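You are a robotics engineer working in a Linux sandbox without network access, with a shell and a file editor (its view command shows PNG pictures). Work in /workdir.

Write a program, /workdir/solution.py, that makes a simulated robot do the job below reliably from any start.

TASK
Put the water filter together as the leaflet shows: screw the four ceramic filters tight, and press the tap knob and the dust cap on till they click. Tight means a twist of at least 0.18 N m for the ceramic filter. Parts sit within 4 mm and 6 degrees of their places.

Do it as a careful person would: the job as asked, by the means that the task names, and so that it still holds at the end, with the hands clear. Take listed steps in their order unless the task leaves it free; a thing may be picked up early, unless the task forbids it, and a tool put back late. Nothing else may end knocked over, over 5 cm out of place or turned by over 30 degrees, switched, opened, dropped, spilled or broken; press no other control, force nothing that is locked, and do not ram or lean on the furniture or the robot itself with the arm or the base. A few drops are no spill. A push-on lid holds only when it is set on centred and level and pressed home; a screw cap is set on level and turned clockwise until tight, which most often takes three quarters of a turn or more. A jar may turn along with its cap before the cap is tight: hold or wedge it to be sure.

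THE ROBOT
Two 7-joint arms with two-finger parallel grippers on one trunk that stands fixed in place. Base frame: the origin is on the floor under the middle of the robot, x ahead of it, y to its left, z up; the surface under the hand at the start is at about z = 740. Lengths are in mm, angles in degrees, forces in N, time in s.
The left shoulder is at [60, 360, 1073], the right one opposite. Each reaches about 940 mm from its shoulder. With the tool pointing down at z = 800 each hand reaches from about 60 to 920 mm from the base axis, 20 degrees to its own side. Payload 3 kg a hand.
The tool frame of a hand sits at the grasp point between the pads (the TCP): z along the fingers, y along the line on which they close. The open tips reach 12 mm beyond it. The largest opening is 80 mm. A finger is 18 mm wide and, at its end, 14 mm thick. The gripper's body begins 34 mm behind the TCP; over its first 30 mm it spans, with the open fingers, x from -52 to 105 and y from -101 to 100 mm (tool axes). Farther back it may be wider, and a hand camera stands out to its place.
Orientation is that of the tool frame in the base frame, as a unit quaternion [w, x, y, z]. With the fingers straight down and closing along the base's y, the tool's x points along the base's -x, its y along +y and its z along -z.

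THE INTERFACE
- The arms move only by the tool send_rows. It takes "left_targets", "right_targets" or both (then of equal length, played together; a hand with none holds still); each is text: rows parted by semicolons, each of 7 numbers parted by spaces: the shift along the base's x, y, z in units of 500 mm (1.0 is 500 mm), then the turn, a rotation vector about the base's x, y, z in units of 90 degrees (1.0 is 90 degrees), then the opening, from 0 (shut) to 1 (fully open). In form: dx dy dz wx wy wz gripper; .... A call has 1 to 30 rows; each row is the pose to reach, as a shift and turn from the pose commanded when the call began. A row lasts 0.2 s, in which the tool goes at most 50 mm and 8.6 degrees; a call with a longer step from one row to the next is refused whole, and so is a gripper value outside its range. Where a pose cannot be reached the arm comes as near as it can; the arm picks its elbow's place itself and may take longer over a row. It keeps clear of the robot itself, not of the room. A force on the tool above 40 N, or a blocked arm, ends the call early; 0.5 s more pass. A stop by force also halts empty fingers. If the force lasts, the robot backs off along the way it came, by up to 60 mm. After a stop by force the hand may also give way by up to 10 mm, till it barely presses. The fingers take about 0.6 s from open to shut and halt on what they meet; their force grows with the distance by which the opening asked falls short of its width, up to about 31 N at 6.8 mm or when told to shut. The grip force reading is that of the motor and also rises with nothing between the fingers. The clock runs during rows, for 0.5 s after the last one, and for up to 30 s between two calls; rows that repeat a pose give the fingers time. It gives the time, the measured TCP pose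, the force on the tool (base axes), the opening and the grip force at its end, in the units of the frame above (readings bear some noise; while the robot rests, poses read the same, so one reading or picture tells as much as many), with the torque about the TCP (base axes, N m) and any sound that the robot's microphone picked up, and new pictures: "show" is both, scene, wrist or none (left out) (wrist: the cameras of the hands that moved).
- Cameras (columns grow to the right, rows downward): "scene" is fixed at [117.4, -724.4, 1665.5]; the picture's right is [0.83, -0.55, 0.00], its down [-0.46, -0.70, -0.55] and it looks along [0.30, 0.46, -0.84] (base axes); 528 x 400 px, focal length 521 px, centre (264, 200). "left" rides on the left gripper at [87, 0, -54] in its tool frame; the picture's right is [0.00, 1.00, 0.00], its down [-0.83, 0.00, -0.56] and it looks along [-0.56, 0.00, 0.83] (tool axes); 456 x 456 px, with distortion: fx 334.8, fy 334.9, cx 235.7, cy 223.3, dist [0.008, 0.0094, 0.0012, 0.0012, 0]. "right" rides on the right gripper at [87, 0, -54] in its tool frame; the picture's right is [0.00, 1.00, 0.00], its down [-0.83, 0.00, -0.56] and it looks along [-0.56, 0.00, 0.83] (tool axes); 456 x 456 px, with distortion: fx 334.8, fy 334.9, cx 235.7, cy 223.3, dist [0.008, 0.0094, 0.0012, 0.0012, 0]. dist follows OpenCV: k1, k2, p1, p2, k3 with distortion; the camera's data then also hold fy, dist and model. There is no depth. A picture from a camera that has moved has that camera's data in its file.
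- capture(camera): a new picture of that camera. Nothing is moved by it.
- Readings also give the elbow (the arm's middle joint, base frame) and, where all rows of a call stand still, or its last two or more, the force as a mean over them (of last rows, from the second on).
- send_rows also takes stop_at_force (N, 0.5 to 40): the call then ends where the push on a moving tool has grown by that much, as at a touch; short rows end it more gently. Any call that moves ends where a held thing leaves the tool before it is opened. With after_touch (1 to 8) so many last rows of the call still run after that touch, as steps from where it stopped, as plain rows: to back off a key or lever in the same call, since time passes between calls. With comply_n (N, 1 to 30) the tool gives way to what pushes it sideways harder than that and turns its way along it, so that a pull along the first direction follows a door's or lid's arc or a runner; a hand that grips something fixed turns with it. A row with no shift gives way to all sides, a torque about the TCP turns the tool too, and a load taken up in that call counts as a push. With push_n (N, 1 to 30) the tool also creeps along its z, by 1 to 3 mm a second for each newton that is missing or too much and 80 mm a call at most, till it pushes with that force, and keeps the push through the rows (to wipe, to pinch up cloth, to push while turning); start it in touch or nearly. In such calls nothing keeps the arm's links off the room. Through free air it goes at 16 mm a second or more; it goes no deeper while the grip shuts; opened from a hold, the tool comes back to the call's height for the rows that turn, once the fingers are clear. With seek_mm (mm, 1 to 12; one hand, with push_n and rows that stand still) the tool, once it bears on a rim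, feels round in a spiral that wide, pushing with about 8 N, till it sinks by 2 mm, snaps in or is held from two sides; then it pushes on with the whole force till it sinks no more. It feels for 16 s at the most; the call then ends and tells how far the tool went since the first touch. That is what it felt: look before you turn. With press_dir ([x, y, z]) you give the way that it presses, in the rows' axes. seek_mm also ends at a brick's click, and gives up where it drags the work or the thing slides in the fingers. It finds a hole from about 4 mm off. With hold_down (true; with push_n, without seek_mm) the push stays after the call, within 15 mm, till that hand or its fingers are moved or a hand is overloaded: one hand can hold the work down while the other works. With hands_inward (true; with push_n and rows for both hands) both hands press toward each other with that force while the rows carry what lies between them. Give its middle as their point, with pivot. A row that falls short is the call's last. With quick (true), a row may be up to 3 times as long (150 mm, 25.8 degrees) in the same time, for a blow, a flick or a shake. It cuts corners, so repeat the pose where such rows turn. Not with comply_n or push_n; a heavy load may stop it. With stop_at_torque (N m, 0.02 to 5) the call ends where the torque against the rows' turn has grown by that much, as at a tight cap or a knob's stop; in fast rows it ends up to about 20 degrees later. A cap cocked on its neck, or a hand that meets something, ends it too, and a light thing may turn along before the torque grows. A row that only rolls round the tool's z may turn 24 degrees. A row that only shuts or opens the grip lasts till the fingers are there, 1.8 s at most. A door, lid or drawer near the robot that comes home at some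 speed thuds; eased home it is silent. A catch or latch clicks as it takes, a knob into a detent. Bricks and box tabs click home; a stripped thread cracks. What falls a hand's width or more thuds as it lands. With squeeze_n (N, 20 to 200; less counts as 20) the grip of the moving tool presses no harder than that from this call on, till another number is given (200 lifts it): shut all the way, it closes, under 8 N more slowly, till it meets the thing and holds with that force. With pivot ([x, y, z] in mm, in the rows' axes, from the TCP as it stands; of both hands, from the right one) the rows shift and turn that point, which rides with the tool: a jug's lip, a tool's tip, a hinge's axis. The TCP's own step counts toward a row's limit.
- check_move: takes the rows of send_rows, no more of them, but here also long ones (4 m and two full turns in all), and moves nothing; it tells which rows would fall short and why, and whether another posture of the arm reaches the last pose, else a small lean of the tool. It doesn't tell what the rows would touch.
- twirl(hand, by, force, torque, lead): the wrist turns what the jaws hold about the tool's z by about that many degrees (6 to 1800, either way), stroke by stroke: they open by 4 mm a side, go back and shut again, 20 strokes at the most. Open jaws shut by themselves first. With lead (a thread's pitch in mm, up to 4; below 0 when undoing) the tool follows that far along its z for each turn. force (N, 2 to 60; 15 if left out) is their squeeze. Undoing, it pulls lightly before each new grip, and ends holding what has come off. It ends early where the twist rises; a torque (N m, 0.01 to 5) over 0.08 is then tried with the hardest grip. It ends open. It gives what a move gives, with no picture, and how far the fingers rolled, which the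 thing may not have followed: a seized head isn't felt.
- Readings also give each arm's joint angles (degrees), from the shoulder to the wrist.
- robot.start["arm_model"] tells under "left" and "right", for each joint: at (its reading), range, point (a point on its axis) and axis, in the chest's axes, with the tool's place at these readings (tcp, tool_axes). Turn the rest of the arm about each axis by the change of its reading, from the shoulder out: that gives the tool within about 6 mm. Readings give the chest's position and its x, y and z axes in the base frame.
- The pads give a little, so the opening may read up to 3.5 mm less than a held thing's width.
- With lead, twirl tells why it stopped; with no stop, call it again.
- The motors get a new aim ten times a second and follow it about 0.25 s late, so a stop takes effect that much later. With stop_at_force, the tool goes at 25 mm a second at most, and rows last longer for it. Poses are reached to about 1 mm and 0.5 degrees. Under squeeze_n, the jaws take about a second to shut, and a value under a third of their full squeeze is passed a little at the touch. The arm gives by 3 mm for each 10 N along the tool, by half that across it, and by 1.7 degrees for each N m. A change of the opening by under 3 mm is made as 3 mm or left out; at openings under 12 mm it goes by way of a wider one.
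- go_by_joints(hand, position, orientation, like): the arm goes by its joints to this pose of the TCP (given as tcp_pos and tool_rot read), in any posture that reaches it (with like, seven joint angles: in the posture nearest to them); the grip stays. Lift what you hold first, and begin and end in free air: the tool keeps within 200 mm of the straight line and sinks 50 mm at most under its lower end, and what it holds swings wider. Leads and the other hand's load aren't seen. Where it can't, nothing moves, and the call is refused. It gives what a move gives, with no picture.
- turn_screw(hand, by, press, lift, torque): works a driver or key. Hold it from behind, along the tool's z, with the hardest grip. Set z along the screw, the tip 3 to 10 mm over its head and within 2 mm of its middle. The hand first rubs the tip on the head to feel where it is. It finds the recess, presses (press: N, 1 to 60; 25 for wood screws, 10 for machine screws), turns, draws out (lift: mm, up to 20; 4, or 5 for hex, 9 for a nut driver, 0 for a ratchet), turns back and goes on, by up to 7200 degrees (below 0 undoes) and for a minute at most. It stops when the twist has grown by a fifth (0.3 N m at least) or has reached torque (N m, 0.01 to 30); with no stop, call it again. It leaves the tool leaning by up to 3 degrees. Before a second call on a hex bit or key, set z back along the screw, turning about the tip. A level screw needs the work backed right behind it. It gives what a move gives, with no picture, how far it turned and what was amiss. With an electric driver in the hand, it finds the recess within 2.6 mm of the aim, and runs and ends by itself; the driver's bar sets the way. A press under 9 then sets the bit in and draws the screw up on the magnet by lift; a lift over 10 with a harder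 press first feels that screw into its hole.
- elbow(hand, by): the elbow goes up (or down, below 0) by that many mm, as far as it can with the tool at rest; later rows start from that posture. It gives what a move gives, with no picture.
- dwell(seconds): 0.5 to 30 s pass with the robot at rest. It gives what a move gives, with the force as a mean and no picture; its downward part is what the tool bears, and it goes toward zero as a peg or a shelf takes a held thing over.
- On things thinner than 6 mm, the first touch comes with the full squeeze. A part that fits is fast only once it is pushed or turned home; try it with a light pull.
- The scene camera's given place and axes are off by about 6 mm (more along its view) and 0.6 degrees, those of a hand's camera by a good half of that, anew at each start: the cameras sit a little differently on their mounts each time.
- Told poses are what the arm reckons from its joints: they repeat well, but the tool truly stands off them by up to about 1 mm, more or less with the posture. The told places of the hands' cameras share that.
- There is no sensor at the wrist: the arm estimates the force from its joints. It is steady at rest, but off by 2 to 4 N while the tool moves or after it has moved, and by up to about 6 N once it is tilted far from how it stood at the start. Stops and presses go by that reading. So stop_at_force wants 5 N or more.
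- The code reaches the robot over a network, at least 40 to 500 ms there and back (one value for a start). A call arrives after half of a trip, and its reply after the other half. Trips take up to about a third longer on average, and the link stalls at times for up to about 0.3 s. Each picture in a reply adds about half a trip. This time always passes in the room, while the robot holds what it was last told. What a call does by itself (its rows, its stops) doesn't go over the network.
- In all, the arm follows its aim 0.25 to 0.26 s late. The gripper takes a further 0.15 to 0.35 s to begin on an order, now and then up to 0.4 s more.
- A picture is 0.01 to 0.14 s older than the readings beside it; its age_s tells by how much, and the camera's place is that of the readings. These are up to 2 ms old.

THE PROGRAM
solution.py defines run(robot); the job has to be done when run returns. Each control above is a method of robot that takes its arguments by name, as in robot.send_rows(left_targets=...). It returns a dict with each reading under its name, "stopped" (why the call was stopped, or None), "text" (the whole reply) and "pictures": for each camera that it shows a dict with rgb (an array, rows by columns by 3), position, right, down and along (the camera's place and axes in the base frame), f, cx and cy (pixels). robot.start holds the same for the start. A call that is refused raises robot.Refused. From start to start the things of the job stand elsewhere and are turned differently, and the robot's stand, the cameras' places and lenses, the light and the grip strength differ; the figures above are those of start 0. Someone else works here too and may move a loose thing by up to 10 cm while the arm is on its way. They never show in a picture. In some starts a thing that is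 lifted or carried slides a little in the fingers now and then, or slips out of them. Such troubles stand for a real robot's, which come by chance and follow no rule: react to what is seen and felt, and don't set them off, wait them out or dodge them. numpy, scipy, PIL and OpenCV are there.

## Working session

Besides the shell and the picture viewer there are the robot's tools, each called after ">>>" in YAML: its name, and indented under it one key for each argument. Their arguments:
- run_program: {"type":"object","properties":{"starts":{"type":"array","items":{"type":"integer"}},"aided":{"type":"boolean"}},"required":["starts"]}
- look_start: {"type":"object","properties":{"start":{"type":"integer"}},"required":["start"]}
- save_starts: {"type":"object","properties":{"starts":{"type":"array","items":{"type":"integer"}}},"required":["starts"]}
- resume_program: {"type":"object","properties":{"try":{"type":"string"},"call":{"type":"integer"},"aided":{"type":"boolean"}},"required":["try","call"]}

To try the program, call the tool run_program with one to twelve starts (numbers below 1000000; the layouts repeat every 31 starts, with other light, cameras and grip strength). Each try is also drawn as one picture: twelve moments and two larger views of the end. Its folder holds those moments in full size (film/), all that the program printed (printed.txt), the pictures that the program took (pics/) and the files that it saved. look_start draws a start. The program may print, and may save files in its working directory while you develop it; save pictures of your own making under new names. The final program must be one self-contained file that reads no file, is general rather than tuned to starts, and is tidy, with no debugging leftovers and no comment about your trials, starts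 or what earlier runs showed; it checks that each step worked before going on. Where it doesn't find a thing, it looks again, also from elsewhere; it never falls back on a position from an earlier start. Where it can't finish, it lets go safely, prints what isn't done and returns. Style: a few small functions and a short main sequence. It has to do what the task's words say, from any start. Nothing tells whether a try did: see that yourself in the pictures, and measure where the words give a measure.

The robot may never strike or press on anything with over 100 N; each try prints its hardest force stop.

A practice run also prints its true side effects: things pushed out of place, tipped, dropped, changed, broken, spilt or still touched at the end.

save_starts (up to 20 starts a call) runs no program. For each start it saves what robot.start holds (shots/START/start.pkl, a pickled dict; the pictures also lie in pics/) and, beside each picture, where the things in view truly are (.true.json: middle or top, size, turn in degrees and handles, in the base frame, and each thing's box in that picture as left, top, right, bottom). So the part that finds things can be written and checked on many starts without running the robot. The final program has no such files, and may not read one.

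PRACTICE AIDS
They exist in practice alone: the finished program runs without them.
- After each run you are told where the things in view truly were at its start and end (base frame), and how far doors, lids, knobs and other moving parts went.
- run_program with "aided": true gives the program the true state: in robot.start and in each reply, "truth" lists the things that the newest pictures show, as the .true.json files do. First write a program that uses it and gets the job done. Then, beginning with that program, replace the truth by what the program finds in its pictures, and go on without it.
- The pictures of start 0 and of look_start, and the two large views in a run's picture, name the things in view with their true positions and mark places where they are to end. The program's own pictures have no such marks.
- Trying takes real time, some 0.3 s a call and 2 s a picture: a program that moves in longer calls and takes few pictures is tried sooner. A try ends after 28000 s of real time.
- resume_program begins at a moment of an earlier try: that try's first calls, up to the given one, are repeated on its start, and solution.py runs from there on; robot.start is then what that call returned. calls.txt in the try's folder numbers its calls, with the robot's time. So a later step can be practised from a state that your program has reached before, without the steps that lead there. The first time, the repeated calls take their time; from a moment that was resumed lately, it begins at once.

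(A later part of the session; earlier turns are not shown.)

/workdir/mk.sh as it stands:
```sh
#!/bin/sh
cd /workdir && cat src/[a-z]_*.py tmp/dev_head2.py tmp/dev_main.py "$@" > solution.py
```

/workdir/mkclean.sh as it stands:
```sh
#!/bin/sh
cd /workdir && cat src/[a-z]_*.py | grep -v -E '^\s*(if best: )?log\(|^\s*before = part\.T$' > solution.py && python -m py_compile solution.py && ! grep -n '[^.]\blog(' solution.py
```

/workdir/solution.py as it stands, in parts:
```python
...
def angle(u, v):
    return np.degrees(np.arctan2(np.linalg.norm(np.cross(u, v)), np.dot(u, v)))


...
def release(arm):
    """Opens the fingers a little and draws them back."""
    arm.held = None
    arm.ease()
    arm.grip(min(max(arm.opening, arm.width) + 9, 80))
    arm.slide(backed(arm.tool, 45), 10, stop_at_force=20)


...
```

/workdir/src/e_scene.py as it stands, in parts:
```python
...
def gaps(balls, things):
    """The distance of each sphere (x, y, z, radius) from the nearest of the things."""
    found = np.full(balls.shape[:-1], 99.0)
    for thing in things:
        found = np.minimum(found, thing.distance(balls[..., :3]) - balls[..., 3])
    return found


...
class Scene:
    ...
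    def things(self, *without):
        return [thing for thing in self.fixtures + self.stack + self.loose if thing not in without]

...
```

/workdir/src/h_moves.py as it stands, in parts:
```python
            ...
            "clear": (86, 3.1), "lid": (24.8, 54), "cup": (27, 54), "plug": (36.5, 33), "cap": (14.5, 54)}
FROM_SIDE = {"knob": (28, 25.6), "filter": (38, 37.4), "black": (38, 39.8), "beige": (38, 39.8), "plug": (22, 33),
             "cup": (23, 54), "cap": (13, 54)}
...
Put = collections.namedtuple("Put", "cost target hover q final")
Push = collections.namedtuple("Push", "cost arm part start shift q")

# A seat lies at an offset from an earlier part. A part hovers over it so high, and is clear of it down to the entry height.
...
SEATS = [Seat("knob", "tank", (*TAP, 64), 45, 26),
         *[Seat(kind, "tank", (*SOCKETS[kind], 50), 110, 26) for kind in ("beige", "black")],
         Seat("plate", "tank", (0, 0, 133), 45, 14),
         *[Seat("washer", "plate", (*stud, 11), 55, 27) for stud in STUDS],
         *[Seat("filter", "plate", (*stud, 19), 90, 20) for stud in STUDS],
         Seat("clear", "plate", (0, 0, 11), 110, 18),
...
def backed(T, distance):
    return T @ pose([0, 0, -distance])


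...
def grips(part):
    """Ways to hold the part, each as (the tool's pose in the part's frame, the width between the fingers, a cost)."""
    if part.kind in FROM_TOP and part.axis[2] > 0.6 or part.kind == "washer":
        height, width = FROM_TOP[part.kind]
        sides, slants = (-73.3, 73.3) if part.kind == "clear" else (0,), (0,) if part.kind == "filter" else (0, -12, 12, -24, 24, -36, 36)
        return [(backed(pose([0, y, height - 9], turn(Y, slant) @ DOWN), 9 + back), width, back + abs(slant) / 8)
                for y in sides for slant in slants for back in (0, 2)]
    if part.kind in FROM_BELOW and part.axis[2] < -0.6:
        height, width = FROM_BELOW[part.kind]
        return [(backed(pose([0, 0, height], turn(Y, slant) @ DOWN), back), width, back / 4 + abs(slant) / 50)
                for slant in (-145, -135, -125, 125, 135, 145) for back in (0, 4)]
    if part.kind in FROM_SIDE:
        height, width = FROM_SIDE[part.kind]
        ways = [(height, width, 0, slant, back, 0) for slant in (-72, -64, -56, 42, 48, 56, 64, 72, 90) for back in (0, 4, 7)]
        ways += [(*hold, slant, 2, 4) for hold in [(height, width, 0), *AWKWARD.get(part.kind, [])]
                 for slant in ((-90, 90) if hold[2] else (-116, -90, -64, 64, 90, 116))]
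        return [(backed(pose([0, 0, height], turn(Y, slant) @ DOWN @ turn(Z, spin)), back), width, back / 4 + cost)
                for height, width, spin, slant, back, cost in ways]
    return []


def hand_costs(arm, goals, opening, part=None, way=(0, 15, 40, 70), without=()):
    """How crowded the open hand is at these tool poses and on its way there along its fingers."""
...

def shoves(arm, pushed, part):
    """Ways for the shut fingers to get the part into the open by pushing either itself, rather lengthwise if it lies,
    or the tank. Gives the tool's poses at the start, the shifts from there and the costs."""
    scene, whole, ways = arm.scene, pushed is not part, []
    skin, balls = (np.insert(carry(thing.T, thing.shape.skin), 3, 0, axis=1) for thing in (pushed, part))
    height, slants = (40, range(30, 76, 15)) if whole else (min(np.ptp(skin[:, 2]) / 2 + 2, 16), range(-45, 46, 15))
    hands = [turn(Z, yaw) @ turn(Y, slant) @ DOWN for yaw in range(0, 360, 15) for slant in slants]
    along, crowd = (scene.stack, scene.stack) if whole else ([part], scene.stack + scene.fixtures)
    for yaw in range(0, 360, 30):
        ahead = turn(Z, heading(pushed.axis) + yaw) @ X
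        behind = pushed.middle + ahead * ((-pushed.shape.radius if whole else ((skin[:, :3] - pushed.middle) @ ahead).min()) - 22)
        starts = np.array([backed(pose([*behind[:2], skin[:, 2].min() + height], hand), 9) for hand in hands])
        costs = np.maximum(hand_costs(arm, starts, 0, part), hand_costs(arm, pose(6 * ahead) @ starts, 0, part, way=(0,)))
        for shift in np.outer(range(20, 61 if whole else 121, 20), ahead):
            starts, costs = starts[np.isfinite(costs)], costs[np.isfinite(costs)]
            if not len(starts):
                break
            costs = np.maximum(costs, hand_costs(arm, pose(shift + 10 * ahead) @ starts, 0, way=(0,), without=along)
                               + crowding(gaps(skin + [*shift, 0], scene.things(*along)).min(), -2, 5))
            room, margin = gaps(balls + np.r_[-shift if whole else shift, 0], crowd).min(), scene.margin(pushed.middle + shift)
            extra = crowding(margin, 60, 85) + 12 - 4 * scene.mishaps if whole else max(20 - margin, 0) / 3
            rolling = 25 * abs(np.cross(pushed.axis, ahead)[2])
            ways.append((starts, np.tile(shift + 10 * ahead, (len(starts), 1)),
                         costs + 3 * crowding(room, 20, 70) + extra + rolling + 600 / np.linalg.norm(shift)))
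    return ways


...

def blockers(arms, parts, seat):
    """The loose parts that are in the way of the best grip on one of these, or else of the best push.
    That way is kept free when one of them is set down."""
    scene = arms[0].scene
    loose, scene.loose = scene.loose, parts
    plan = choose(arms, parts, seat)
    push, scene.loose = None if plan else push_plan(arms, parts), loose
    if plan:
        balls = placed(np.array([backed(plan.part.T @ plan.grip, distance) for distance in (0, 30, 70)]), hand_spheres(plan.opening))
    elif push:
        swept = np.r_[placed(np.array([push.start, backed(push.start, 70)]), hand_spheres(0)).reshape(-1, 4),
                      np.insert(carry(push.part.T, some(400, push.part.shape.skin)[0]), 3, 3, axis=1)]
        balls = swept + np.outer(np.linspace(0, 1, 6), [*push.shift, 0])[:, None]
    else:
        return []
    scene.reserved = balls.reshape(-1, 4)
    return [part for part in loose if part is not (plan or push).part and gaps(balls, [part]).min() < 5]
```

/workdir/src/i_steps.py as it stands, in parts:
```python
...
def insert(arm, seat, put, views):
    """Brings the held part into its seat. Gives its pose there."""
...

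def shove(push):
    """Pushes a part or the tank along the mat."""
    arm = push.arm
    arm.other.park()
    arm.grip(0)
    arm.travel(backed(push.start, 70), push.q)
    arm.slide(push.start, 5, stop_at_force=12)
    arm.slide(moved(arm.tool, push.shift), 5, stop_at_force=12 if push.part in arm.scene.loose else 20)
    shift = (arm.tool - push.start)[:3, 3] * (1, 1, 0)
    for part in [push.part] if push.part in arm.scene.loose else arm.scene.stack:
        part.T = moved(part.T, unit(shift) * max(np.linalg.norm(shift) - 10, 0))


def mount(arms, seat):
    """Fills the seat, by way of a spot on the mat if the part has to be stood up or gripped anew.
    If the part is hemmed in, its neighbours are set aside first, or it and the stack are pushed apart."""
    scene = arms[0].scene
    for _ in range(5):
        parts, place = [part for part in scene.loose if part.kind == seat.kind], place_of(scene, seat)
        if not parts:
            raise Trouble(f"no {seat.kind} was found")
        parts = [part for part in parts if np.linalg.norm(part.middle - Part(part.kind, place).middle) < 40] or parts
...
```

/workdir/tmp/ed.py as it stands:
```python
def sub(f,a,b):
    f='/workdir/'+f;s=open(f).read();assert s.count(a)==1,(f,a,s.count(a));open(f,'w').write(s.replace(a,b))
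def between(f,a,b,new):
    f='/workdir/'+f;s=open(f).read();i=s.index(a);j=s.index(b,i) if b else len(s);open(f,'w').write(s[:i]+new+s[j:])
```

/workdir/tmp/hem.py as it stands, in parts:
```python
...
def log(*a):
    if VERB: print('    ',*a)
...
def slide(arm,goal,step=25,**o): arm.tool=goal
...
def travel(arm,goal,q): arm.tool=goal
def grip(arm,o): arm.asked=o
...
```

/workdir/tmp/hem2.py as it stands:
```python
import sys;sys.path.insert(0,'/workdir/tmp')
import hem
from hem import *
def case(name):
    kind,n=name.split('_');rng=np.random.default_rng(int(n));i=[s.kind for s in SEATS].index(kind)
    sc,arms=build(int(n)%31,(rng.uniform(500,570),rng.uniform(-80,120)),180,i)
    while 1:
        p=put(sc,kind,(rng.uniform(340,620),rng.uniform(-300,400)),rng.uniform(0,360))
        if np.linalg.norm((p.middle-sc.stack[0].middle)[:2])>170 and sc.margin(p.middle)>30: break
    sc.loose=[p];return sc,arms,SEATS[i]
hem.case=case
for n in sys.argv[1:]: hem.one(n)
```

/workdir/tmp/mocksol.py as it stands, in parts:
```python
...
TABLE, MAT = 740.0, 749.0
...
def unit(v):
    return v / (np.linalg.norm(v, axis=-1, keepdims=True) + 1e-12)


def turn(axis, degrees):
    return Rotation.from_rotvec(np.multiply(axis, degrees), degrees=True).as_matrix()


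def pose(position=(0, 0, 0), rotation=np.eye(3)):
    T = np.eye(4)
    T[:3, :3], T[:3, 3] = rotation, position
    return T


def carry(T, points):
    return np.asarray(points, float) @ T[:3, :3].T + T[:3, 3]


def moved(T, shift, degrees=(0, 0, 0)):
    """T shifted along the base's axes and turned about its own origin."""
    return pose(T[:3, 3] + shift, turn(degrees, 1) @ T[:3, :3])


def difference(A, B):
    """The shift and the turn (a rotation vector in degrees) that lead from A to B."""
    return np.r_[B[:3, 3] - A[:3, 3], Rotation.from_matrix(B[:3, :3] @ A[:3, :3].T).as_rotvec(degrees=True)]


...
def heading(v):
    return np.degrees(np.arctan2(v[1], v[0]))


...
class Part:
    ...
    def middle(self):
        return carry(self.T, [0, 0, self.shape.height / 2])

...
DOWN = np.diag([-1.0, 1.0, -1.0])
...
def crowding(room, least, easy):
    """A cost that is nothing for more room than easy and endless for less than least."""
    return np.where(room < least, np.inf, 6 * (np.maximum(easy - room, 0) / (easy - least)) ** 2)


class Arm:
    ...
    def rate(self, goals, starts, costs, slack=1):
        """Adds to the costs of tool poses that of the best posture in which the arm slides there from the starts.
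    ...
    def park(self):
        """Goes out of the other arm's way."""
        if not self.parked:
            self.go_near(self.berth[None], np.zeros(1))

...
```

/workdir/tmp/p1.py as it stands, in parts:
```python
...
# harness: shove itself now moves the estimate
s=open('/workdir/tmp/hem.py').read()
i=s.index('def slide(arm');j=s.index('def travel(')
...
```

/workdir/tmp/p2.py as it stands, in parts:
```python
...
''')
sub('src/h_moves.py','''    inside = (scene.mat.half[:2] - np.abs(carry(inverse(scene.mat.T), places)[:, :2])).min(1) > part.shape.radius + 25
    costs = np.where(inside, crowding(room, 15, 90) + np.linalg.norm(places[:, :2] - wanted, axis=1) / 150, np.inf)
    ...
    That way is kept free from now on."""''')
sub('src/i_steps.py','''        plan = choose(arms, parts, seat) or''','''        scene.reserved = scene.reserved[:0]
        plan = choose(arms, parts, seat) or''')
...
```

```bash
cd /workdir && cat > tmp/p3.py <<'EOF'
import sys;sys.path.insert(0,'/workdir/tmp')
from ed import *
sub('src/h_moves.py','(-72, -64, -56, 42, 48, 56, 64, 72, 90)','(-72, -64, -56, 42, 48, 56, 60, 64, 72, 90)')
sub('src/h_moves.py','"plug": (22, 33)','"plug": (24, 33)')
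EOF
python tmp/p3.py; export OMP_NUM_THREADS=1 OPENBLAS_NUM_THREADS=1; (V=1 timeout 100 python tmp/hem2.py plug_1 plug_2 plug_3 plug_4 cap_1 cup_1 > tmp/h1.txt 2>&1 & timeout 100 python tmp/hem2.py plug_5 plug_6 plug_7 plug_8 black_1 black_2 > tmp/h2.txt 2>&1; wait; cut -c1-200 tmp/h1.txt tmp/h2.txt)
```

```text
     plan plug [380. 364. 766.] 13.952036994231163 6.6159932000810535 left 64.0 [  -9.   -3.  -10.  161.   43.   41. -121.]
     put 7.336043794150101 False [600. 290. 749.] [ -1.  65.   5.  59.  11. 119.  15.]
     plan plug [600. 290. 766.] 1.386555613684619 0.9162407707929532 left 0.0 [ -3.  17.  10. 128.  -5.  35. -34.]
     put 0.4703148428916661 True [ 536.  110. 1001.] [ 21.  -2.   7. 119.   0.  63.  -3.]
ok plug_1 plug r297 az-58 ax9 n[] m0 ['move plug'] 5s
     plan plug [ 568. -236.  766.] 12.846275110477098 5.301133517905312 right 64.0 [-39.  19.  40. 153. -23. -10. -15.]
     put 7.265330658791891 False [ 520. -230.  749.] [ -7.  35.   5. 116.  48.  80.  26.]
     plan plug [ 520. -230.  766.] 1.550873853019846 1.0116965953007897 right 0.0 [ 12.   8.   4. 142.  -1.  30. -13.]
     put 0.5391772577190563 True [ 518.  -20. 1001.] [ 27.   3.  10. 112.  -1.  65.  -8.]
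ok plug_2 plug r221 az102 ax66 n[] m0 ['move plug'] 5s
     plan plug [ 546. -220.  766.] 16.642519893715278 1.551015981361346 right 89.99999999999999 [  0.  15.  15. 137.  -8.  29.  61.]
     put 15.091503912353932 False [ 535. -221.  766.] [ 12.  17.   3. 142.  -3.  21. -13.]
     plan plug [ 520. -230.  766.] 16.355319811445582 7.446296953145499 right 64.0 [-66.  28.  56. 155. -55.  -5.  12.]
     put 8.909022858300084 False [520. 150. 749.] [ 69.  57.  -8.  77. -55.  79. -47.]
     plan plug [520. 150. 766.] 1.5746812959119874 0.967636007150373 left 0.0 [ 16.  12.   8. 136.  -3.  32. -18.]
     put 0.6070452887616143 True [ 506.  -33. 1001.] [ 30.   7.  12. 107.  -2.  66.  -3.]
ok plug_3 plug r191 az101 ax141 n[] m0 ['move plug', 'move plug'] 10s
     plan plug [ 613. -243.  766.] 12.0998054164498 4.6076711899161795 right 64.0 [-40.  24.  43. 146. -11.  -4. -30.]
     put 7.265211382498159 False [ 520. -230.  749.] [ -7.  35.   5. 116.  48.  80.  26.]
     plan plug [ 520. -230.  766.] 1.698412011335682 1.0108376758814224 right 0.0 [ 12.   8.   4. 142.  -1.  30. -13.]
     put 0.6875743354542596 True [ 566.   22. 1001.] [28. 15. 10. 97. -3. 69. -6.]
ok plug_4 plug r269 az100 ax61 n[] m0 ['move plug'] 5s
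     plan cap [380. 364. 776.] 7.154630690822538 5.889885197703078 left 59.99999999999999 [ -10.   -4.  -11.  161.   45.   44. -124.]
     put 1.2647454931194595 True [ 536.  110. 1024.] [ 39.   6.   7. 118. -59.  84. -54.]
ok cap_1 cap r297 az-58 ax9 n[] m0 [] 1s
     plan cup [380. 364. 776.] 9.479751678932413 7.529384587643029 left 56.0 [ -13.   -2.  -13.  160.   48.   47. -130.]
     put 1.950367091289384 True [536. 110. 997.] [ 39.   6.   6. 119. -56.  80. -54.]
ok cup_1 cup r297 az-58 ax9 n[] m0 [] 4s
ok plug_5 plug r195 az68 ax131 n[] m0 ['move plug'] 5s
ok plug_6 plug r184 az-83 ax22 n[] m0 ['move plug'] 7s
ok plug_7 plug r242 az93 ax165 n[] m0 ['move plug'] 6s
ok plug_8 plug r173 az28 ax121 n[] m0 ['move plug', 'move plug'] 14s
ok black_1 black r297 az-58 ax9 n[] m0 ['move black'] 3s
ok black_2 black r221 az102 ax66 n[] m0 ['move black'] 3s
```

```bash
cd /workdir && cat > tmp/p4.py <<'EOF'
import sys;sys.path.insert(0,'/workdir/tmp')
from ed import *
between('src/h_moves.py','def shoves(','def blockers(','''def pushes(arm, pushed, part):
    """Ways for the shut fingers to get the part into the open, by pushing either the tank or the part itself, rather lengthwise
    if it lies. They come in groups of (the tool's poses at the start, their shifts from there, the costs)."""
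    scene, whole = arm.scene, pushed is not part
    skin, balls = (np.insert(carry(thing.T, thing.shape.skin), 3, 0, axis=1) for thing in (pushed, part))
    height, slants = (40, range(30, 76, 15)) if whole else (min(np.ptp(skin[:, 2]) / 2 + 2, 16), range(-45, 46, 15))
    hands = [turn(Z, yaw) @ turn(Y, slant) @ DOWN for yaw in range(0, 360, 15) for slant in slants]
    moving, crowd = (scene.stack, scene.stack) if whole else ([part], scene.stack + scene.fixtures)
    for yaw in range(0, 360, 30):
        ahead = turn(Z, heading(pushed.axis) + yaw) @ X
        behind = pushed.middle - ahead * (22 + (pushed.shape.radius if whole else ((pushed.middle - skin[:, :3]) @ ahead).max()))
        starts = np.array([backed(pose([*behind[:2], skin[:, 2].min() + height], hand), 9) for hand in hands])
        costs = np.maximum(hand_costs(arm, starts, 0, part), hand_costs(arm, pose(6 * ahead) @ starts, 0, part, way=(0,)))
        for shift in np.outer(range(20, 61 if whole else 121, 20), ahead):
            starts, costs, stroke = starts[np.isfinite(costs)], costs[np.isfinite(costs)], shift + RUN_UP * ahead
            if not len(starts):
                break
            costs = np.maximum(costs, hand_costs(arm, pose(stroke) @ starts, 0, way=(0,), without=moving)
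                               + crowding(gaps(skin + [*shift, 0], scene.things(*moving)).min(), -2, 5))
            room, margin = gaps(balls + np.r_[-shift if whole else shift, 0], crowd).min(), scene.margin(pushed.middle + shift)
            extra = crowding(margin, 60, 85) + 12 - 4 * scene.mishaps if whole else max(20 - margin, 0) / 3
            extra += 3 * crowding(room, 20, 70) + 25 * abs(np.cross(pushed.axis, ahead)[2]) + 600 / np.linalg.norm(shift)
            yield starts, np.tile(stroke, (len(starts), 1)), costs + extra


def push_plan(arms, parts):
    """The best push, if any, that gets one of the parts into the open. Parts that rest on the stack are left alone."""
    scene, best = arms[0].scene, Push(np.inf, *[None] * 5)
    for part, arm in itertools.product([part for part in parts if part.T[2, 3] < MAT + 40], arms):
        for pushed in [part, scene.stack[0]] if gaps(np.r_[part.middle, 0], scene.stack) < 60 else [part]:
            if groups := list(pushes(arm, pushed, part)):
                starts, strokes, costs = map(np.concatenate, zip(*groups))
                ends = np.array([moved(start, stroke) for start, stroke in zip(starts, strokes)])
                costs, postures = arm.rate(ends, backed(starts, 70), np.where(costs < best.cost, costs, np.inf))
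                if costs[i := costs.argmin()] < best.cost:
                    best = Push(costs[i], arm, pushed, starts[i], strokes[i], postures[i])
    if best.arm: log("push", best.part.kind, best.part.middle.round(), best.cost, best.arm.side, best.start[:3, 3].round(), best.stroke.round())
    return best if best.arm else None


''')
sub('src/h_moves.py','"cost arm part start shift q")\n','"cost arm part start stroke q")\nRUN_UP = 10  # about how far pushing fingers go before they touch\n')
sub('src/h_moves.py','[*push.shift, 0]','[*push.stroke, 0]')
between('src/i_steps.py','def shove(','def mount(','''def shove(push):
    """Pushes a part or the whole stack along the mat."""
    arm, stack = push.arm, push.arm.scene.stack
    moving, force = (stack, 20) if push.part in stack else ([push.part], 12)
    arm.other.park()
    arm.grip(0)
    arm.travel(backed(push.start, 70), push.q)
    arm.slide(push.start, 5, stop_at_force=12)
    arm.slide(moved(arm.tool, push.stroke), 5, stop_at_force=force)
    gone = difference(push.start, arm.tool)[:3] @ unit(push.stroke)
    for part in moving:
        part.T = moved(part.T, unit(push.stroke) * max(gone - RUN_UP, 0))


''')
s=open('/workdir/tmp/hem.py').read().replace('push.shift','push.stroke');open('/workdir/tmp/hem.py','w').write(s)
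EOF
python tmp/p4.py; sed -i 's/^\(\s*\)if best.arm: log(/\1if best: log(/' src/h_moves.py; sed -n '/^def push_plan/,$p' src/h_moves.py
```

```text
def push_plan(arms, parts):
    """The best push, if any, that gets one of the parts into the open. Parts that rest on the stack are left alone."""
    scene, best = arms[0].scene, Push(np.inf, *[None] * 5)
    for part, arm in itertools.product([part for part in parts if part.T[2, 3] < MAT + 40], arms):
        for pushed in [part, scene.stack[0]] if gaps(np.r_[part.middle, 0], scene.stack) < 60 else [part]:
            if groups := list(pushes(arm, pushed, part)):
                starts, strokes, costs = map(np.concatenate, zip(*groups))
                ends = np.array([moved(start, stroke) for start, stroke in zip(starts, strokes)])
                costs, postures = arm.rate(ends, backed(starts, 70), np.where(costs < best.cost, costs, np.inf))
                if costs[i := costs.argmin()] < best.cost:
                    best = Push(costs[i], arm, pushed, starts[i], strokes[i], postures[i])
    if best: log("push", best.part.kind, best.part.middle.round(), best.cost, best.arm.side, best.start[:3, 3].round(), best.stroke.round())
    return best if best.arm else None


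def blockers(arms, parts, seat):
    """The loose parts that are in the way of the best grip on one of these, or else of the best push.
    That way is kept free when one of them is set down."""
    scene = arms[0].scene
    loose, scene.loose = scene.loose, parts
    plan = choose(arms, parts, seat)
    push, scene.loose = None if plan else push_plan(arms, parts), loose
    if plan:
        balls = placed(np.array([backed(plan.part.T @ plan.grip, distance) for distance in (0, 30, 70)]), hand_spheres(plan.opening))
    elif push:
        swept = np.r_[placed(np.array([push.start, backed(push.start, 70)]), hand_spheres(0)).reshape(-1, 4),
                      np.insert(carry(push.part.T, some(400, push.part.shape.skin)[0]), 3, 3, axis=1)]
        balls = swept + np.outer(np.linspace(0, 1, 6), [*push.stroke, 0])[:, None]
    else:
        return []
    scene.reserved = balls.reshape(-1, 4)
    return [part for part in loose if part is not (plan or push).part and gaps(balls, [part]).min() < 5]
```

```bash
cd /workdir && sed -i 's/    if best: log("push"/    if best.arm: log("push"/' src/h_moves.py && sed -i 's/(if best: )?log/(if best(\\.arm)?: )?log/' mkclean.sh && cat mkclean.sh && cat > tmp/inj_push.py <<'EOF'

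SEATS[:] = SEATS[:1]
def centre(arms): pass
def mount(arms,seat):
    scene=arms[0].scene
    for xy,want in (((426,-55),30),((477,-304),90),((387,71),60)):
        part=min(scene.loose,key=lambda p:np.linalg.norm(p.middle[:2]-xy));arm=arms[0];best=None
        for starts,strokes,costs in pushes(arm,part,part):
            a=angle(strokes[0],part.axis);a=min(a,180-a)
            if abs(a-want)>5 or np.linalg.norm(strokes[0])<65: continue
            ends=np.array([moved(s,t) for s,t in zip(starts,strokes)]);c,q=arm.rate(ends,backed(starts,70),costs);i=c.argmin()
            if np.isfinite(c[i]) and (not best or c[i]<best.cost): best=Push(c[i],arm,part,starts[i],strokes[i],q[i])
        if best:
            print(part.kind,part.middle.round(),best.stroke.round());shove(best);print('expected',part.middle.round());release(arm)
        else: print('none',part.kind)
    arms[0].park();arms[0].robot.dwell(seconds=15)
EOF
echo /workdir/runs/052_start323/state_52.pkl > tmp/resume.txt && ./mk.sh tmp/inj_push.py && python -m py_compile solution.py && sed -n 50,56p runs/052_start323/calls.txt
```

```text
#!/bin/sh
cd /workdir && cat src/[a-z]_*.py | grep -v -E '^\s*(if best(\.arm)?: )?log\(|^\s*before = part\.T$' > solution.py && python -m py_compile solution.py && ! grep -n '[^.]\blog(' solution.py
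50 95.9 s go_by_joints
51 97.7 s go_by_joints
52 98.0 s capture
53 129.9 s send_rows
54 132.5 s go_by_joints
55 134.5 s go_by_joints
56 134.8 s capture
```

>>> resume_program:
  try: "052_start323"
  call: 52

```text
start 323: the program ran to its end; ended at 174 s after 19 calls; force stops 0; side effects: none; picture: runs/054_start323/film.png
truly, at the start (base frame, mm): steel filter tank middle [522.0, 120.0, 819.0], turned -90.0 degrees; black cartridge middle [336.0, 62.0, 789.0], turned -90.0 degrees; beige cartridge middle [316.0, 4.0, 789.0], turned 4.0 degrees; blue filter plate middle [645.0, 386.0, 769.0], turned 100.0 degrees; red rubber washer middle [626.0, -206.0, 753.0], turned 139.0 degrees; red rubber washer middle [315.0, -153.0, 753.0], turned -118.0 degrees; red rubber washer middle [568.0, -21.0, 753.0], turned 156.0 degrees; red rubber washer middle [354.0, -396.0, 744.0], turned -129.0 degrees; clear upper tank middle [576.0, 603.0, 796.0], turned -75.0 degrees; blue filter lid middle [383.0, 427.0, 762.0], turned 92.0 degrees; white filler cup middle [383.0, 204.0, 762.0], turned -163.0 degrees; yellow felt plug middle [329.0, 572.0, 766.0], turned -18.0 degrees; red tap knob middle [387.0, 71.0, 762.0], turned -77.0 degrees; ceramic filter middle [426.0, -55.0, 767.0], turned -159.0 degrees; ceramic filter middle [525.0, -125.0, 767.0], turned -107.0 degrees; ceramic filter middle [477.0, -304.0, 767.0], turned 107.0 degrees
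truly, at the end (base frame, mm): steel filter tank middle [522.0, 120.0, 819.0], turned -90.0 degrees; black cartridge middle [336.0, 62.0, 789.0], turned -90.0 degrees; beige cartridge middle [316.0, 4.0, 789.0], turned 4.0 degrees; blue filter plate middle [645.0, 386.0, 769.0], turned 100.0 degrees; red rubber washer middle [626.0, -206.0, 753.0], turned 139.0 degrees; red rubber washer middle [315.0, -153.0, 753.0], turned -118.0 degrees; red rubber washer middle [568.0, -21.0, 753.0], turned 156.0 degrees; red rubber washer middle [354.0, -396.0, 744.0], turned -129.0 degrees; clear upper tank middle [576.0, 603.0, 796.0], turned -75.0 degrees; blue filter lid middle [383.0, 427.0, 762.0], turned 92.0 degrees; white filler cup middle [383.0, 204.0, 762.0], turned -163.0 degrees; yellow felt plug middle [329.0, 572.0, 766.0], turned -18.0 degrees; red tap knob middle [389.0, 71.0, 762.0], turned 12.0 degrees; ceramic filter middle [410.0, -170.0, 767.0], turned -145.0 degrees; ceramic filter middle [525.0, -123.0, 768.0], turned -107.0 degrees; ceramic filter middle [631.0, -287.0, 768.0], turned 141.0 degrees
filter [426. -56. 768.] [ -20. -128.    0.]
expected [ 407. -174.  768.]
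filter [ 477. -305.  768.] [-27.  86.   0.]
expected [ 453. -228.  768.]
none knob
The water filter is put together.
```

View /workdir/runs/054_start323/film.png

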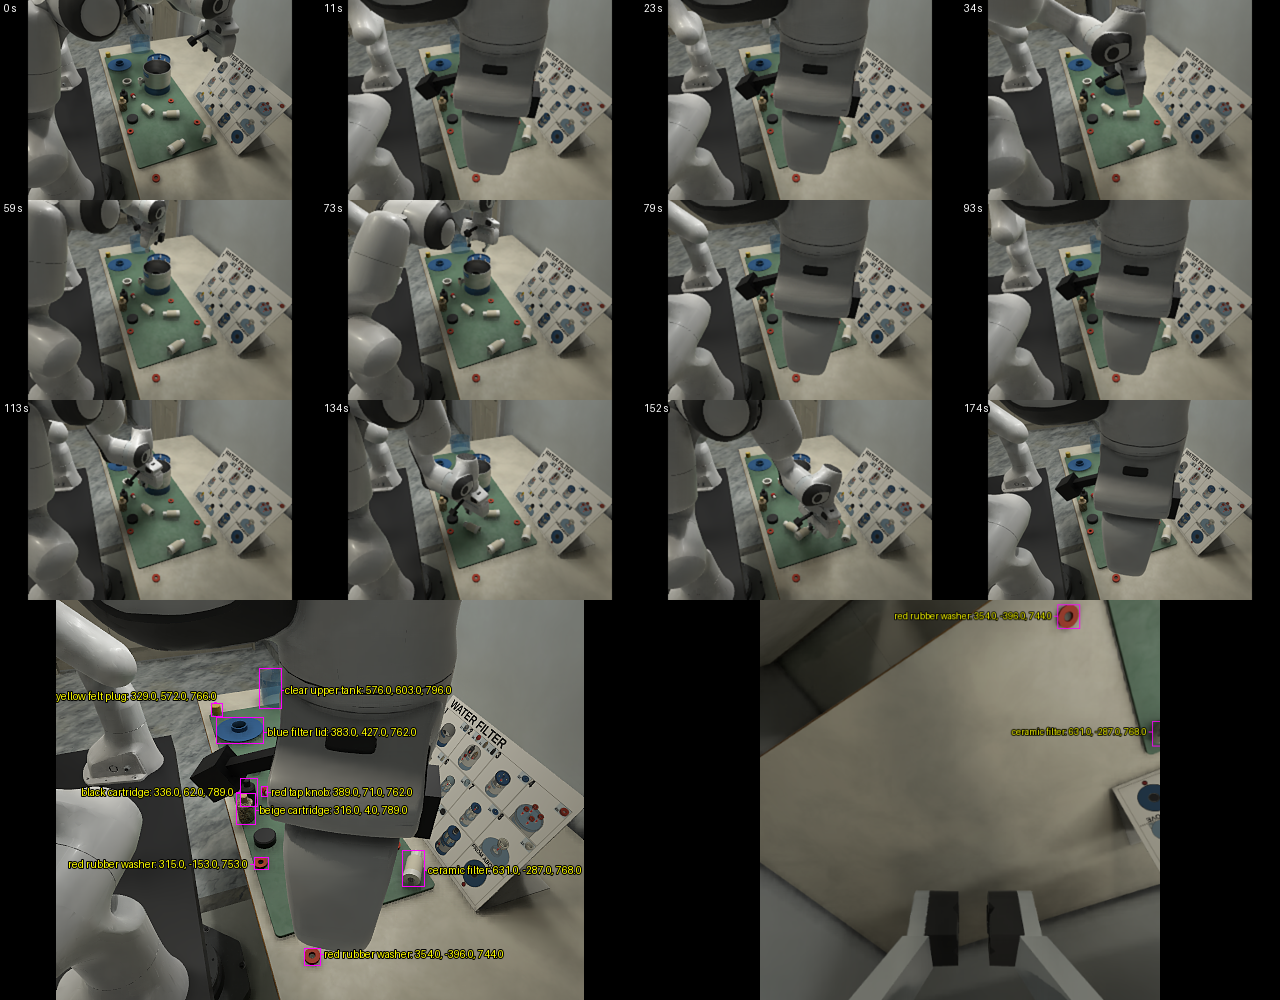

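```bash
cd /workdir && ./mk.sh && cp solution.py tmp/mocksol.py && export OMP_NUM_THREADS=1 OPENBLAS_NUM_THREADS=1 && (timeout 150 python tmp/mocktest.py 9 2>&1 | tail -5 | cut -c1-200 & timeout 150 python tmp/hem.py 324b 11 5 2>&1 | cut -c1-200; wait)
```

```text
                                  ~~~~~~~~~~~~^^^^^^^^^^^^^^^^^^^^^^^^^^^^^^^^^^^^^^^^^^^^^^^^^^^^^^^
  File "solution.py", line 522, in rough_grades
    points, across, weights = some(48, *view.outline(part, max(5, part.shape.radius / 4)))
                                        ^^^^^^^^^^^^
AttributeError: 'V' object has no attribute 'outline'
ok 324b filter r99 az-65 ax112 n['cup', 'plug', 'lid'] m1 ['move plug', 'move cup', 'push filter 121@29 s29 c28', 'move filter'] 47s
ok 11 knob r108 az4 ax138 n['lid', 'washer', 'cup'] m1 ['push tank 61@90 s59 c27', 'move cup', 'move lid', 'move knob'] 21s
ok 5 filter r128 az-92 ax126 n['cap', 'clear', 'cup'] m0 ['move filter', 'move filter'] 8s
```

```bash
cd /workdir && ./mkclean.sh; cp solution.py tmp/final_055.py; cp -r src tmp/bak_055; python -m pyflakes solution.py 2>/dev/null | head; wc -l solution.py
```

```text
72:# Middle and reach of each colour in log(red / green), log(blue / green) and brightness.
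1738 solution.py
```

>>> run_program:
  starts: [334,350,354,355,328,329]

```text
start 334: the program ran to its end; ended at 1801 s after 927 calls; force stops 1, the hardest at 40 N; side effects: none; picture: runs/055_start334/film.png
truly, at the start (base frame, mm): steel filter tank middle [468.0, 126.0, 819.0], turned -90.0 degrees; black cartridge middle [386.0, -23.0, 789.0], turned -62.0 degrees; beige cartridge middle [308.0, -35.0, 789.0], turned -151.0 degrees; blue filter plate middle [608.0, 321.0, 769.0], turned -10.0 degrees; red rubber washer middle [585.0, -372.0, 744.0], turned 41.0 degrees; red rubber washer middle [484.0, -338.0, 751.0], turned -121.0 degrees; red rubber washer middle [275.0, 24.0, 753.0], turned 176.0 degrees; red rubber washer middle [399.0, -353.0, 744.0], turned -156.0 degrees; clear upper tank middle [559.0, 548.0, 797.0], turned -40.0 degrees; blue filter lid middle [336.0, 415.0, 762.0], turned -90.0 degrees; white filler cup middle [301.0, 289.0, 762.0], turned 13.0 degrees; yellow felt plug middle [314.0, 622.0, 756.0], turned -5.0 degrees; red tap knob middle [254.0, -190.0, 762.0], turned -93.0 degrees; ceramic filter middle [404.0, -298.0, 767.0], turned -13.0 degrees; ceramic filter middle [318.0, -135.0, 767.0], turned 140.0 degrees; ceramic filter middle [359.0, -236.0, 767.0], turned 103.0 degrees
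truly, at the end (base frame, mm): steel filter tank middle [466.0, 127.0, 819.0], turned -95.0 degrees; blue filter plate middle [485.0, 124.0, 902.0], turned -94.0 degrees; red rubber washer middle [517.0, 152.0, 897.0], turned 80.0 degrees; red rubber washer middle [452.0, 97.0, 897.0], turned 11.0 degrees; red rubber washer middle [512.0, 92.0, 897.0], turned -160.0 degrees; clear upper tank middle [485.0, 123.0, 942.0], turned -72.0 degrees; blue filter lid middle [484.0, 124.0, 997.0], turned -114.0 degrees; white filler cup middle [483.0, 125.0, 1010.0], turned 22.0 degrees; yellow felt plug middle [483.0, 125.0, 1018.0], turned 142.0 degrees; red tap knob middle [386.0, 134.0, 831.0], turned -170.0 degrees; ceramic filter middle [457.0, 156.0, 941.0], turned 0.0 degrees; ceramic filter middle [517.0, 152.0, 941.0], turned -131.0 degrees; ceramic filter middle [453.0, 96.0, 941.0], turned -130.0 degrees; ceramic filter middle [513.0, 92.0, 941.0], turned -114.0 degrees; black dust cap middle [483.0, 125.0, 1034.0], turned -32.0 degrees; green painted board middle [426.0, 126.0, 744.0], turned -90.0 degrees
Trouble: the filter is not where it was
Trouble: the filter slipped
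Trouble: the filter slipped
Trouble: the lid slipped
The water filter is put together.

start 350: the program ran to its end; ended at 1737 s after 915 calls; force stops 0; side effects: none; picture: runs/055_start350/film.png
truly, at the start (base frame, mm): steel filter tank middle [518.0, 75.0, 819.0], turned -89.0 degrees; black cartridge middle [436.0, -483.0, 780.0], turned -38.0 degrees; beige cartridge middle [569.0, -254.0, 789.0], turned 141.0 degrees; blue filter plate middle [596.0, 263.0, 769.0], turned -100.0 degrees; red rubber washer middle [309.0, -154.0, 753.0], turned 45.0 degrees; red rubber washer middle [404.0, -80.0, 753.0], turned 61.0 degrees; red rubber washer middle [516.0, -136.0, 753.0], turned -16.0 degrees; red rubber washer middle [456.0, -120.0, 753.0], turned -71.0 degrees; clear upper tank middle [604.0, 505.0, 797.0], turned -149.0 degrees; blue filter lid middle [384.0, 364.0, 762.0], turned -89.0 degrees; white filler cup middle [324.0, 201.0, 762.0], turned 18.0 degrees; yellow felt plug middle [394.0, 571.0, 757.0], turned 179.0 degrees; red tap knob middle [306.0, -247.0, 762.0], turned 63.0 degrees; ceramic filter middle [460.0, -298.0, 768.0], turned 176.0 degrees; ceramic filter middle [395.0, -254.0, 768.0], turned 91.0 degrees; ceramic filter middle [344.0, -65.0, 768.0], turned -15.0 degrees
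truly, at the end (base frame, mm): steel filter tank middle [518.0, 74.0, 819.0], turned -87.0 degrees; blue filter plate middle [536.0, 75.0, 902.0], turned -87.0 degrees; red rubber washer middle [504.0, 103.0, 897.0], turned 79.0 degrees; red rubber washer middle [565.0, 107.0, 897.0], turned 5.0 degrees; red rubber washer middle [507.0, 44.0, 897.0], turned -78.0 degrees; red rubber washer middle [568.0, 48.0, 897.0], turned -21.0 degrees; clear upper tank middle [536.0, 74.0, 942.0], turned 139.0 degrees; blue filter lid middle [537.0, 74.0, 997.0], turned -131.0 degrees; white filler cup middle [536.0, 74.0, 1010.0], turned -54.0 degrees; yellow felt plug middle [535.0, 74.0, 1018.0], turned -69.0 degrees; red tap knob middle [438.0, 70.0, 831.0], turned -136.0 degrees; ceramic filter middle [568.0, 47.0, 941.0], turned -98.0 degrees; ceramic filter middle [505.0, 103.0, 941.0], turned -136.0 degrees; ceramic filter middle [508.0, 43.0, 941.0], turned -125.0 degrees; ceramic filter middle [564.0, 107.0, 941.0], turned -98.0 degrees; black dust cap middle [536.0, 74.0, 1034.0], turned -70.0 degrees
Trouble: the washer does not go into its seat
Trouble: the plug slipped
The water filter is put together.

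start 354: the program ran to its end; ended at 1752 s after 843 calls; force stops 0; side effects: none; picture: runs/055_start354/film.png
truly, at the start (base frame, mm): steel filter tank middle [522.0, 120.0, 819.0], turned -90.0 degrees; black cartridge middle [336.0, 62.0, 789.0], turned -89.0 degrees; beige cartridge middle [316.0, 4.0, 789.0], turned 4.0 degrees; blue filter plate middle [645.0, 386.0, 769.0], turned 100.0 degrees; red rubber washer middle [626.0, -206.0, 753.0], turned 139.0 degrees; red rubber washer middle [315.0, -153.0, 753.0], turned -118.0 degrees; red rubber washer middle [568.0, -21.0, 753.0], turned 156.0 degrees; red rubber washer middle [354.0, -396.0, 744.0], turned -129.0 degrees; clear upper tank middle [576.0, 603.0, 796.0], turned -75.0 degrees; blue filter lid middle [383.0, 427.0, 762.0], turned 92.0 degrees; white filler cup middle [383.0, 204.0, 762.0], turned -163.0 degrees; yellow felt plug middle [329.0, 572.0, 766.0], turned -18.0 degrees; red tap knob middle [387.0, 71.0, 762.0], turned -77.0 degrees; ceramic filter middle [426.0, -54.0, 767.0], turned -159.0 degrees; ceramic filter middle [525.0, -125.0, 767.0], turned -107.0 degrees; ceramic filter middle [477.0, -304.0, 767.0], turned 108.0 degrees
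truly, at the end (base frame, mm): steel filter tank middle [524.0, 119.0, 819.0], turned -88.0 degrees; blue filter plate middle [544.0, 120.0, 902.0], turned 91.0 degrees; red rubber washer middle [514.0, 89.0, 897.0], turned -103.0 degrees; red rubber washer middle [574.0, 89.0, 897.0], turned -159.0 degrees; red rubber washer middle [573.0, 150.0, 897.0], turned 67.0 degrees; clear upper tank middle [544.0, 119.0, 942.0], turned -119.0 degrees; blue filter lid middle [544.0, 119.0, 997.0], turned 49.0 degrees; white filler cup middle [543.0, 118.0, 1010.0], turned -154.0 degrees; yellow felt plug middle [544.0, 118.0, 1018.0], turned -91.0 degrees; red tap knob middle [444.0, 117.0, 831.0], turned 178.0 degrees; ceramic filter middle [514.0, 89.0, 941.0], turned -88.0 degrees; ceramic filter middle [513.0, 149.0, 941.0], turned -5.0 degrees; ceramic filter middle [573.0, 150.0, 941.0], turned -136.0 degrees; ceramic filter middle [574.0, 90.0, 941.0], turned -151.0 degrees; black dust cap middle [543.0, 118.0, 1034.0], turned -80.0 degrees; green painted board middle [481.0, 120.0, 744.0], turned -90.0 degrees
Trouble: the filter is not where it was
The water filter is put together.

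start 355: the program ran to its end; ended at 1857 s after 858 calls; force stops 1, the hardest at 40 N; side effects: none; picture: runs/055_start355/film.png
truly, at the start (base frame, mm): steel filter tank middle [472.0, 70.0, 819.0], turned -90.0 degrees; black cartridge middle [257.0, -333.0, 789.0], turned -74.0 degrees; beige cartridge middle [327.0, 49.0, 789.0], turned 120.0 degrees; blue filter plate middle [609.0, 261.0, 769.0], turned -81.0 degrees; red rubber washer middle [409.0, -78.0, 753.0], turned 101.0 degrees; red rubber washer middle [319.0, -413.0, 744.0], turned -172.0 degrees; red rubber washer middle [555.0, -103.0, 753.0], turned -35.0 degrees; clear upper tank middle [534.0, 550.0, 796.0], turned 28.0 degrees; blue filter lid middle [342.0, 360.0, 762.0], turned -90.0 degrees; white filler cup middle [463.0, 208.0, 762.0], turned 58.0 degrees; yellow felt plug middle [475.0, 323.0, 766.0], turned -10.0 degrees; red tap knob middle [535.0, -40.0, 762.0], turned -121.0 degrees; ceramic filter middle [391.0, 183.0, 767.0], turned 93.0 degrees; ceramic filter middle [463.0, -343.0, 767.0], turned -5.0 degrees; ceramic filter middle [527.0, -359.0, 767.0], turned -151.0 degrees; ceramic filter middle [450.0, -228.0, 767.0], turned -37.0 degrees
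truly, at the end (base frame, mm): steel filter tank middle [473.0, 73.0, 819.0], turned -92.0 degrees; blue filter plate middle [492.0, 72.0, 902.0], turned -92.0 degrees; red rubber washer middle [521.0, 41.0, 897.0], turned -145.0 degrees; red rubber washer middle [523.0, 102.0, 897.0], turned -37.0 degrees; red rubber washer middle [460.0, 44.0, 897.0], turned -33.0 degrees; clear upper tank middle [493.0, 73.0, 942.0], turned -19.0 degrees; blue filter lid middle [491.0, 72.0, 997.0], turned -137.0 degrees; white filler cup middle [490.0, 72.0, 1010.0], turned 56.0 degrees; yellow felt plug middle [491.0, 72.0, 1018.0], turned -49.0 degrees; red tap knob middle [393.0, 75.0, 831.0], turned 146.0 degrees; ceramic filter middle [521.0, 42.0, 941.0], turned -137.0 degrees; ceramic filter middle [523.0, 101.0, 941.0], turned -143.0 degrees; ceramic filter middle [463.0, 103.0, 941.0], turned -128.0 degrees; ceramic filter middle [461.0, 44.0, 941.0], turned -113.0 degrees; black dust cap middle [490.0, 72.0, 1034.0], turned 96.0 degrees; green painted board middle [430.0, 71.0, 744.0], turned -90.0 degrees
The water filter is put together.

start 328: the program ran to its end; ended at 1607 s after 794 calls; force stops 1, the hardest at 40 N; side effects: none; picture: runs/055_start328/film.png
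truly, at the start (base frame, mm): steel filter tank middle [455.0, 0.0, 819.0], turned -104.0 degrees; black cartridge middle [552.0, -362.0, 789.0], turned -103.0 degrees; beige cartridge middle [531.0, -427.0, 789.0], turned 90.0 degrees; blue filter plate middle [700.0, 141.0, 769.0], turned 79.0 degrees; red rubber washer middle [357.0, -295.0, 753.0], turned 68.0 degrees; red rubber washer middle [558.0, -529.0, 744.0], turned 53.0 degrees; red rubber washer middle [627.0, -203.0, 753.0], turned -149.0 degrees; red rubber washer middle [347.0, -235.0, 752.0], turned 93.0 degrees; clear upper tank middle [706.0, 448.0, 795.0], turned -113.0 degrees; blue filter lid middle [439.0, 427.0, 762.0], turned 151.0 degrees; white filler cup middle [435.0, 147.0, 762.0], turned 96.0 degrees; yellow felt plug middle [645.0, 270.0, 766.0], turned -32.0 degrees; red tap knob middle [538.0, -204.0, 762.0], turned 104.0 degrees; ceramic filter middle [671.0, -128.0, 767.0], turned -52.0 degrees; ceramic filter middle [472.0, -256.0, 767.0], turned -86.0 degrees; ceramic filter middle [415.0, -334.0, 767.0], turned -47.0 degrees
truly, at the end (base frame, mm): steel filter tank middle [456.0, 0.0, 819.0], turned -105.0 degrees; blue filter plate middle [474.0, -4.0, 902.0], turned 76.0 degrees; red rubber washer middle [437.0, -26.0, 897.0], turned 129.0 degrees; red rubber washer middle [496.0, -41.0, 897.0], turned -87.0 degrees; clear upper tank middle [474.0, -4.0, 942.0], turned -171.0 degrees; blue filter lid middle [474.0, -4.0, 997.0], turned 92.0 degrees; white filler cup middle [473.0, -4.0, 1010.0], turned 83.0 degrees; yellow felt plug middle [473.0, -3.0, 1018.0], turned -55.0 degrees; red tap knob middle [378.0, 20.0, 831.0], turned 164.0 degrees; ceramic filter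 middle [452.0, 32.0, 941.0], turned -127.0 degrees; ceramic filter middle [438.0, -26.0, 941.0], turned -156.0 degrees; ceramic filter middle [496.0, -40.0, 941.0], turned 84.0 degrees; ceramic filter middle [510.0, 18.0, 941.0], turned -81.0 degrees; black dust cap middle [473.0, -4.0, 1034.0], turned 132.0 degrees
The water filter is put together.

start 329: the program ran to its end; ended at 1790 s after 843 calls; force stops 0; side effects: none; picture: runs/055_start329/film.png
truly, at the start (base frame, mm): steel filter tank middle [473.0, -2.0, 819.0], turned -91.0 degrees; black cartridge middle [390.0, -352.0, 789.0], turned -107.0 degrees; beige cartridge middle [285.0, -246.0, 789.0], turned 138.0 degrees; blue filter plate middle [523.0, 188.0, 769.0], turned -91.0 degrees; red rubber washer middle [316.0, -7.0, 753.0], turned -168.0 degrees; red rubber washer middle [317.0, 67.0, 753.0], turned -19.0 degrees; red rubber washer middle [467.0, -465.0, 752.0], turned 29.0 degrees; red rubber washer middle [485.0, -150.0, 753.0], turned 176.0 degrees; clear upper tank middle [542.0, 430.0, 798.0], turned 161.0 degrees; blue filter lid middle [349.0, 291.0, 762.0], turned -91.0 degrees; white filler cup middle [337.0, 136.0, 762.0], turned -142.0 degrees; yellow felt plug middle [409.0, 428.0, 766.0], turned -26.0 degrees; red tap knob middle [464.0, -364.0, 762.0], turned -68.0 degrees; ceramic filter middle [264.0, 4.0, 767.0], turned 166.0 degrees; ceramic filter middle [606.0, -76.0, 767.0], turned 160.0 degrees; ceramic filter middle [344.0, -542.0, 758.0], turned 171.0 degrees
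truly, at the end (base frame, mm): steel filter tank middle [472.0, 2.0, 819.0], turned -91.0 degrees; blue filter plate middle [489.0, 1.0, 902.0], turned -91.0 degrees; red rubber washer middle [518.0, -30.0, 897.0], turned -158.0 degrees; red rubber washer middle [459.0, -29.0, 897.0], turned -51.0 degrees; red rubber washer middle [521.0, 29.0, 897.0], turned -177.0 degrees; clear upper tank middle [489.0, 0.0, 942.0], turned 100.0 degrees; blue filter lid middle [488.0, 1.0, 997.0], turned -123.0 degrees; white filler cup middle [489.0, 2.0, 1010.0], turned -147.0 degrees; yellow felt plug middle [490.0, 2.0, 1018.0], turned -92.0 degrees; red tap knob middle [392.0, 3.0, 831.0], turned 161.0 degrees; ceramic filter middle [520.0, 30.0, 941.0], turned -128.0 degrees; ceramic filter middle [519.0, -30.0, 941.0], turned 5.0 degrees; ceramic filter middle [459.0, -28.0, 941.0], turned -161.0 degrees; ceramic filter middle [460.0, 31.0, 941.0], turned -138.0 degrees; black dust cap middle [489.0, 2.0, 1034.0], turned -82.0 degrees; green painted board middle [431.0, 0.0, 744.0], turned -91.0 degrees
Trouble: the filter could not be gripped where it was
The water filter is put together.
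```

```bash
cd /workdir && cmp solution.py tmp/final_055.py && echo same; ls runs | tail -7; ls runs/055_start334/film; cat tmp/verify.py | head -40; cat tmp/crop.py
```

```text
same
054_start323
055_start328
055_start329
055_start334
055_start350
055_start354
055_start355
00_0s.png
01_59s.png
02_124s.png
03_197s.png
04_277s.png
05_433s.png
06_612s.png
07_890s.png
08_1041s.png
09_1283s.png
10_1500s.png
11_1801s.png
import sys,glob,json,cv2,numpy as np
AX={300:(496,-104),301:(541,-28),302:(591,-29),303:(486,126),304:(588,23),305:(517,-5),306:(689,24),307:(591,120),308:(593,21),309:(684,31),310:(492,-22),311:(535,72)}
def pics(run):
    for f in sorted(glob.glob(run+'/pics/*.png'),key=lambda f:int(f.split('/')[-1].split('_')[0])):
        if 'scene' not in f: yield f,json.load(open(f[:-3]+'json'))
def proj(p,P):
    d=np.array(P)-p['position'];l=np.array([d@p['right'],d@p['down'],d@p['along']])
    return l[:2]/l[2]*p['f']+(p['cx'],p['cy']),l[2]
tiles=[]
for s,(x,y) in AX.items():
    run=glob.glob(f'runs/04[01]_start{s}')[0];last=None
    for f,p in pics(run):
        n=int(f.split('/')[-1].split('_')[0])
        (u,v),z=proj(p,(x,y,890));eye=np.array(p['position'])
        if n<60 or not(z>0 and 80<u<376 and 80<v<400 and eye[2]>985 and np.hypot(eye[0]-x,eye[1]-y)<140): continue
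        im=cv2.imread(f).astype(float);c=im[int(v)+5:int(v)+50,int(u)-50:int(u)+50]
        if ((c[...,0]+8)/(c[...,2]+8)>1.6).mean()>0.35: break
        last=f
    im=cv2.resize(cv2.imread(last),(300,300));cv2.putText(im,f"{s}:{last.split('/')[-1][:-4]}",(5,18),0,.55,(0,255,255),2);tiles.append(im)
cv2.imwrite('tmp/a.png',np.vstack([np.hstack(tiles[i:i+4]) for i in (0,4,8)]))
tiles=[]
for s,K in ((310,(499,76,840)),(306,(591,31,840))):
    run=glob.glob(f'runs/041_start{s}')[0];got=[]
    for f,p in pics(run):
        (u,v),z=proj(p,K);eye=np.array(p['position']);a=np.array(AX[s]);out=(np.array(K[:2])-a)/98
        if z>0 and 45<u<410 and 45<v<410 and (eye[:2]-a)@out>40: got.append((f,u,v))
    row=[]
    for f,u,v in got[-4:]:
        im=cv2.resize(cv2.imread(f)[int(v)-45:int(v)+45,int(u)-45:int(u)+45],(300,300),interpolation=cv2.INTER_CUBIC);cv2.putText(im,f"{s}:{f.split('/')[-1][:-4]}",(5,18),0,.55,(0,255,255),2);row.append(im)
    tiles.append(np.hstack(row+[np.zeros((300,300,3),np.uint8)]*(4-len(row))))
cv2.imwrite('tmp/b.png',np.vstack(tiles))
import sys,glob,json,cv2,numpy as np
run=sys.argv[1];K=np.array(list(map(float,sys.argv[2].split(','))));a,b=int(sys.argv[3]),int(sys.argv[4]);A=np.array(list(map(float,sys.argv[5].split(','))))
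T=[]
for f in sorted(glob.glob(f'/workdir/runs/{run}/pics/*.png'),key=lambda f:int(f.split('/')[-1].split('_')[0])):
    n=int(f.split('/')[-1].split('_')[0])
    if 'scene' in f or not a<=n<=b: continue
    p=json.load(open(f[:-3]+'json'));d=K-p['position'];l=np.array([d@p['right'],d@p['down'],d@p['along']]);u,v=l[:2]/l[2]*p['f']+(p['cx'],p['cy'])
    out=(K[:2]-A)/98
    if l[2]>0 and 15<u<440 and 15<v<440 and (np.array(p['position'][:2])-A)@out>30:
        h=int(40*p['f']/l[2]);im=cv2.getRectSubPix(cv2.imread(f),(2*h,2*h),(u,v));im=cv2.resize(im,(280,280),interpolation=cv2.INTER_CUBIC);cv2.putText(im,f.split('/')[-1][:-4],(4,16),0,.5,(0,255,255),2);T.append(im)
T=T[:10]+T[10:][-10:];T+=[0*T[0]]*(-len(T)%5)
cv2.imwrite('/workdir/tmp/a.png',np.vstack([np.hstack(T[i:i+5]) for i in range(0,len(T),5)]))
```

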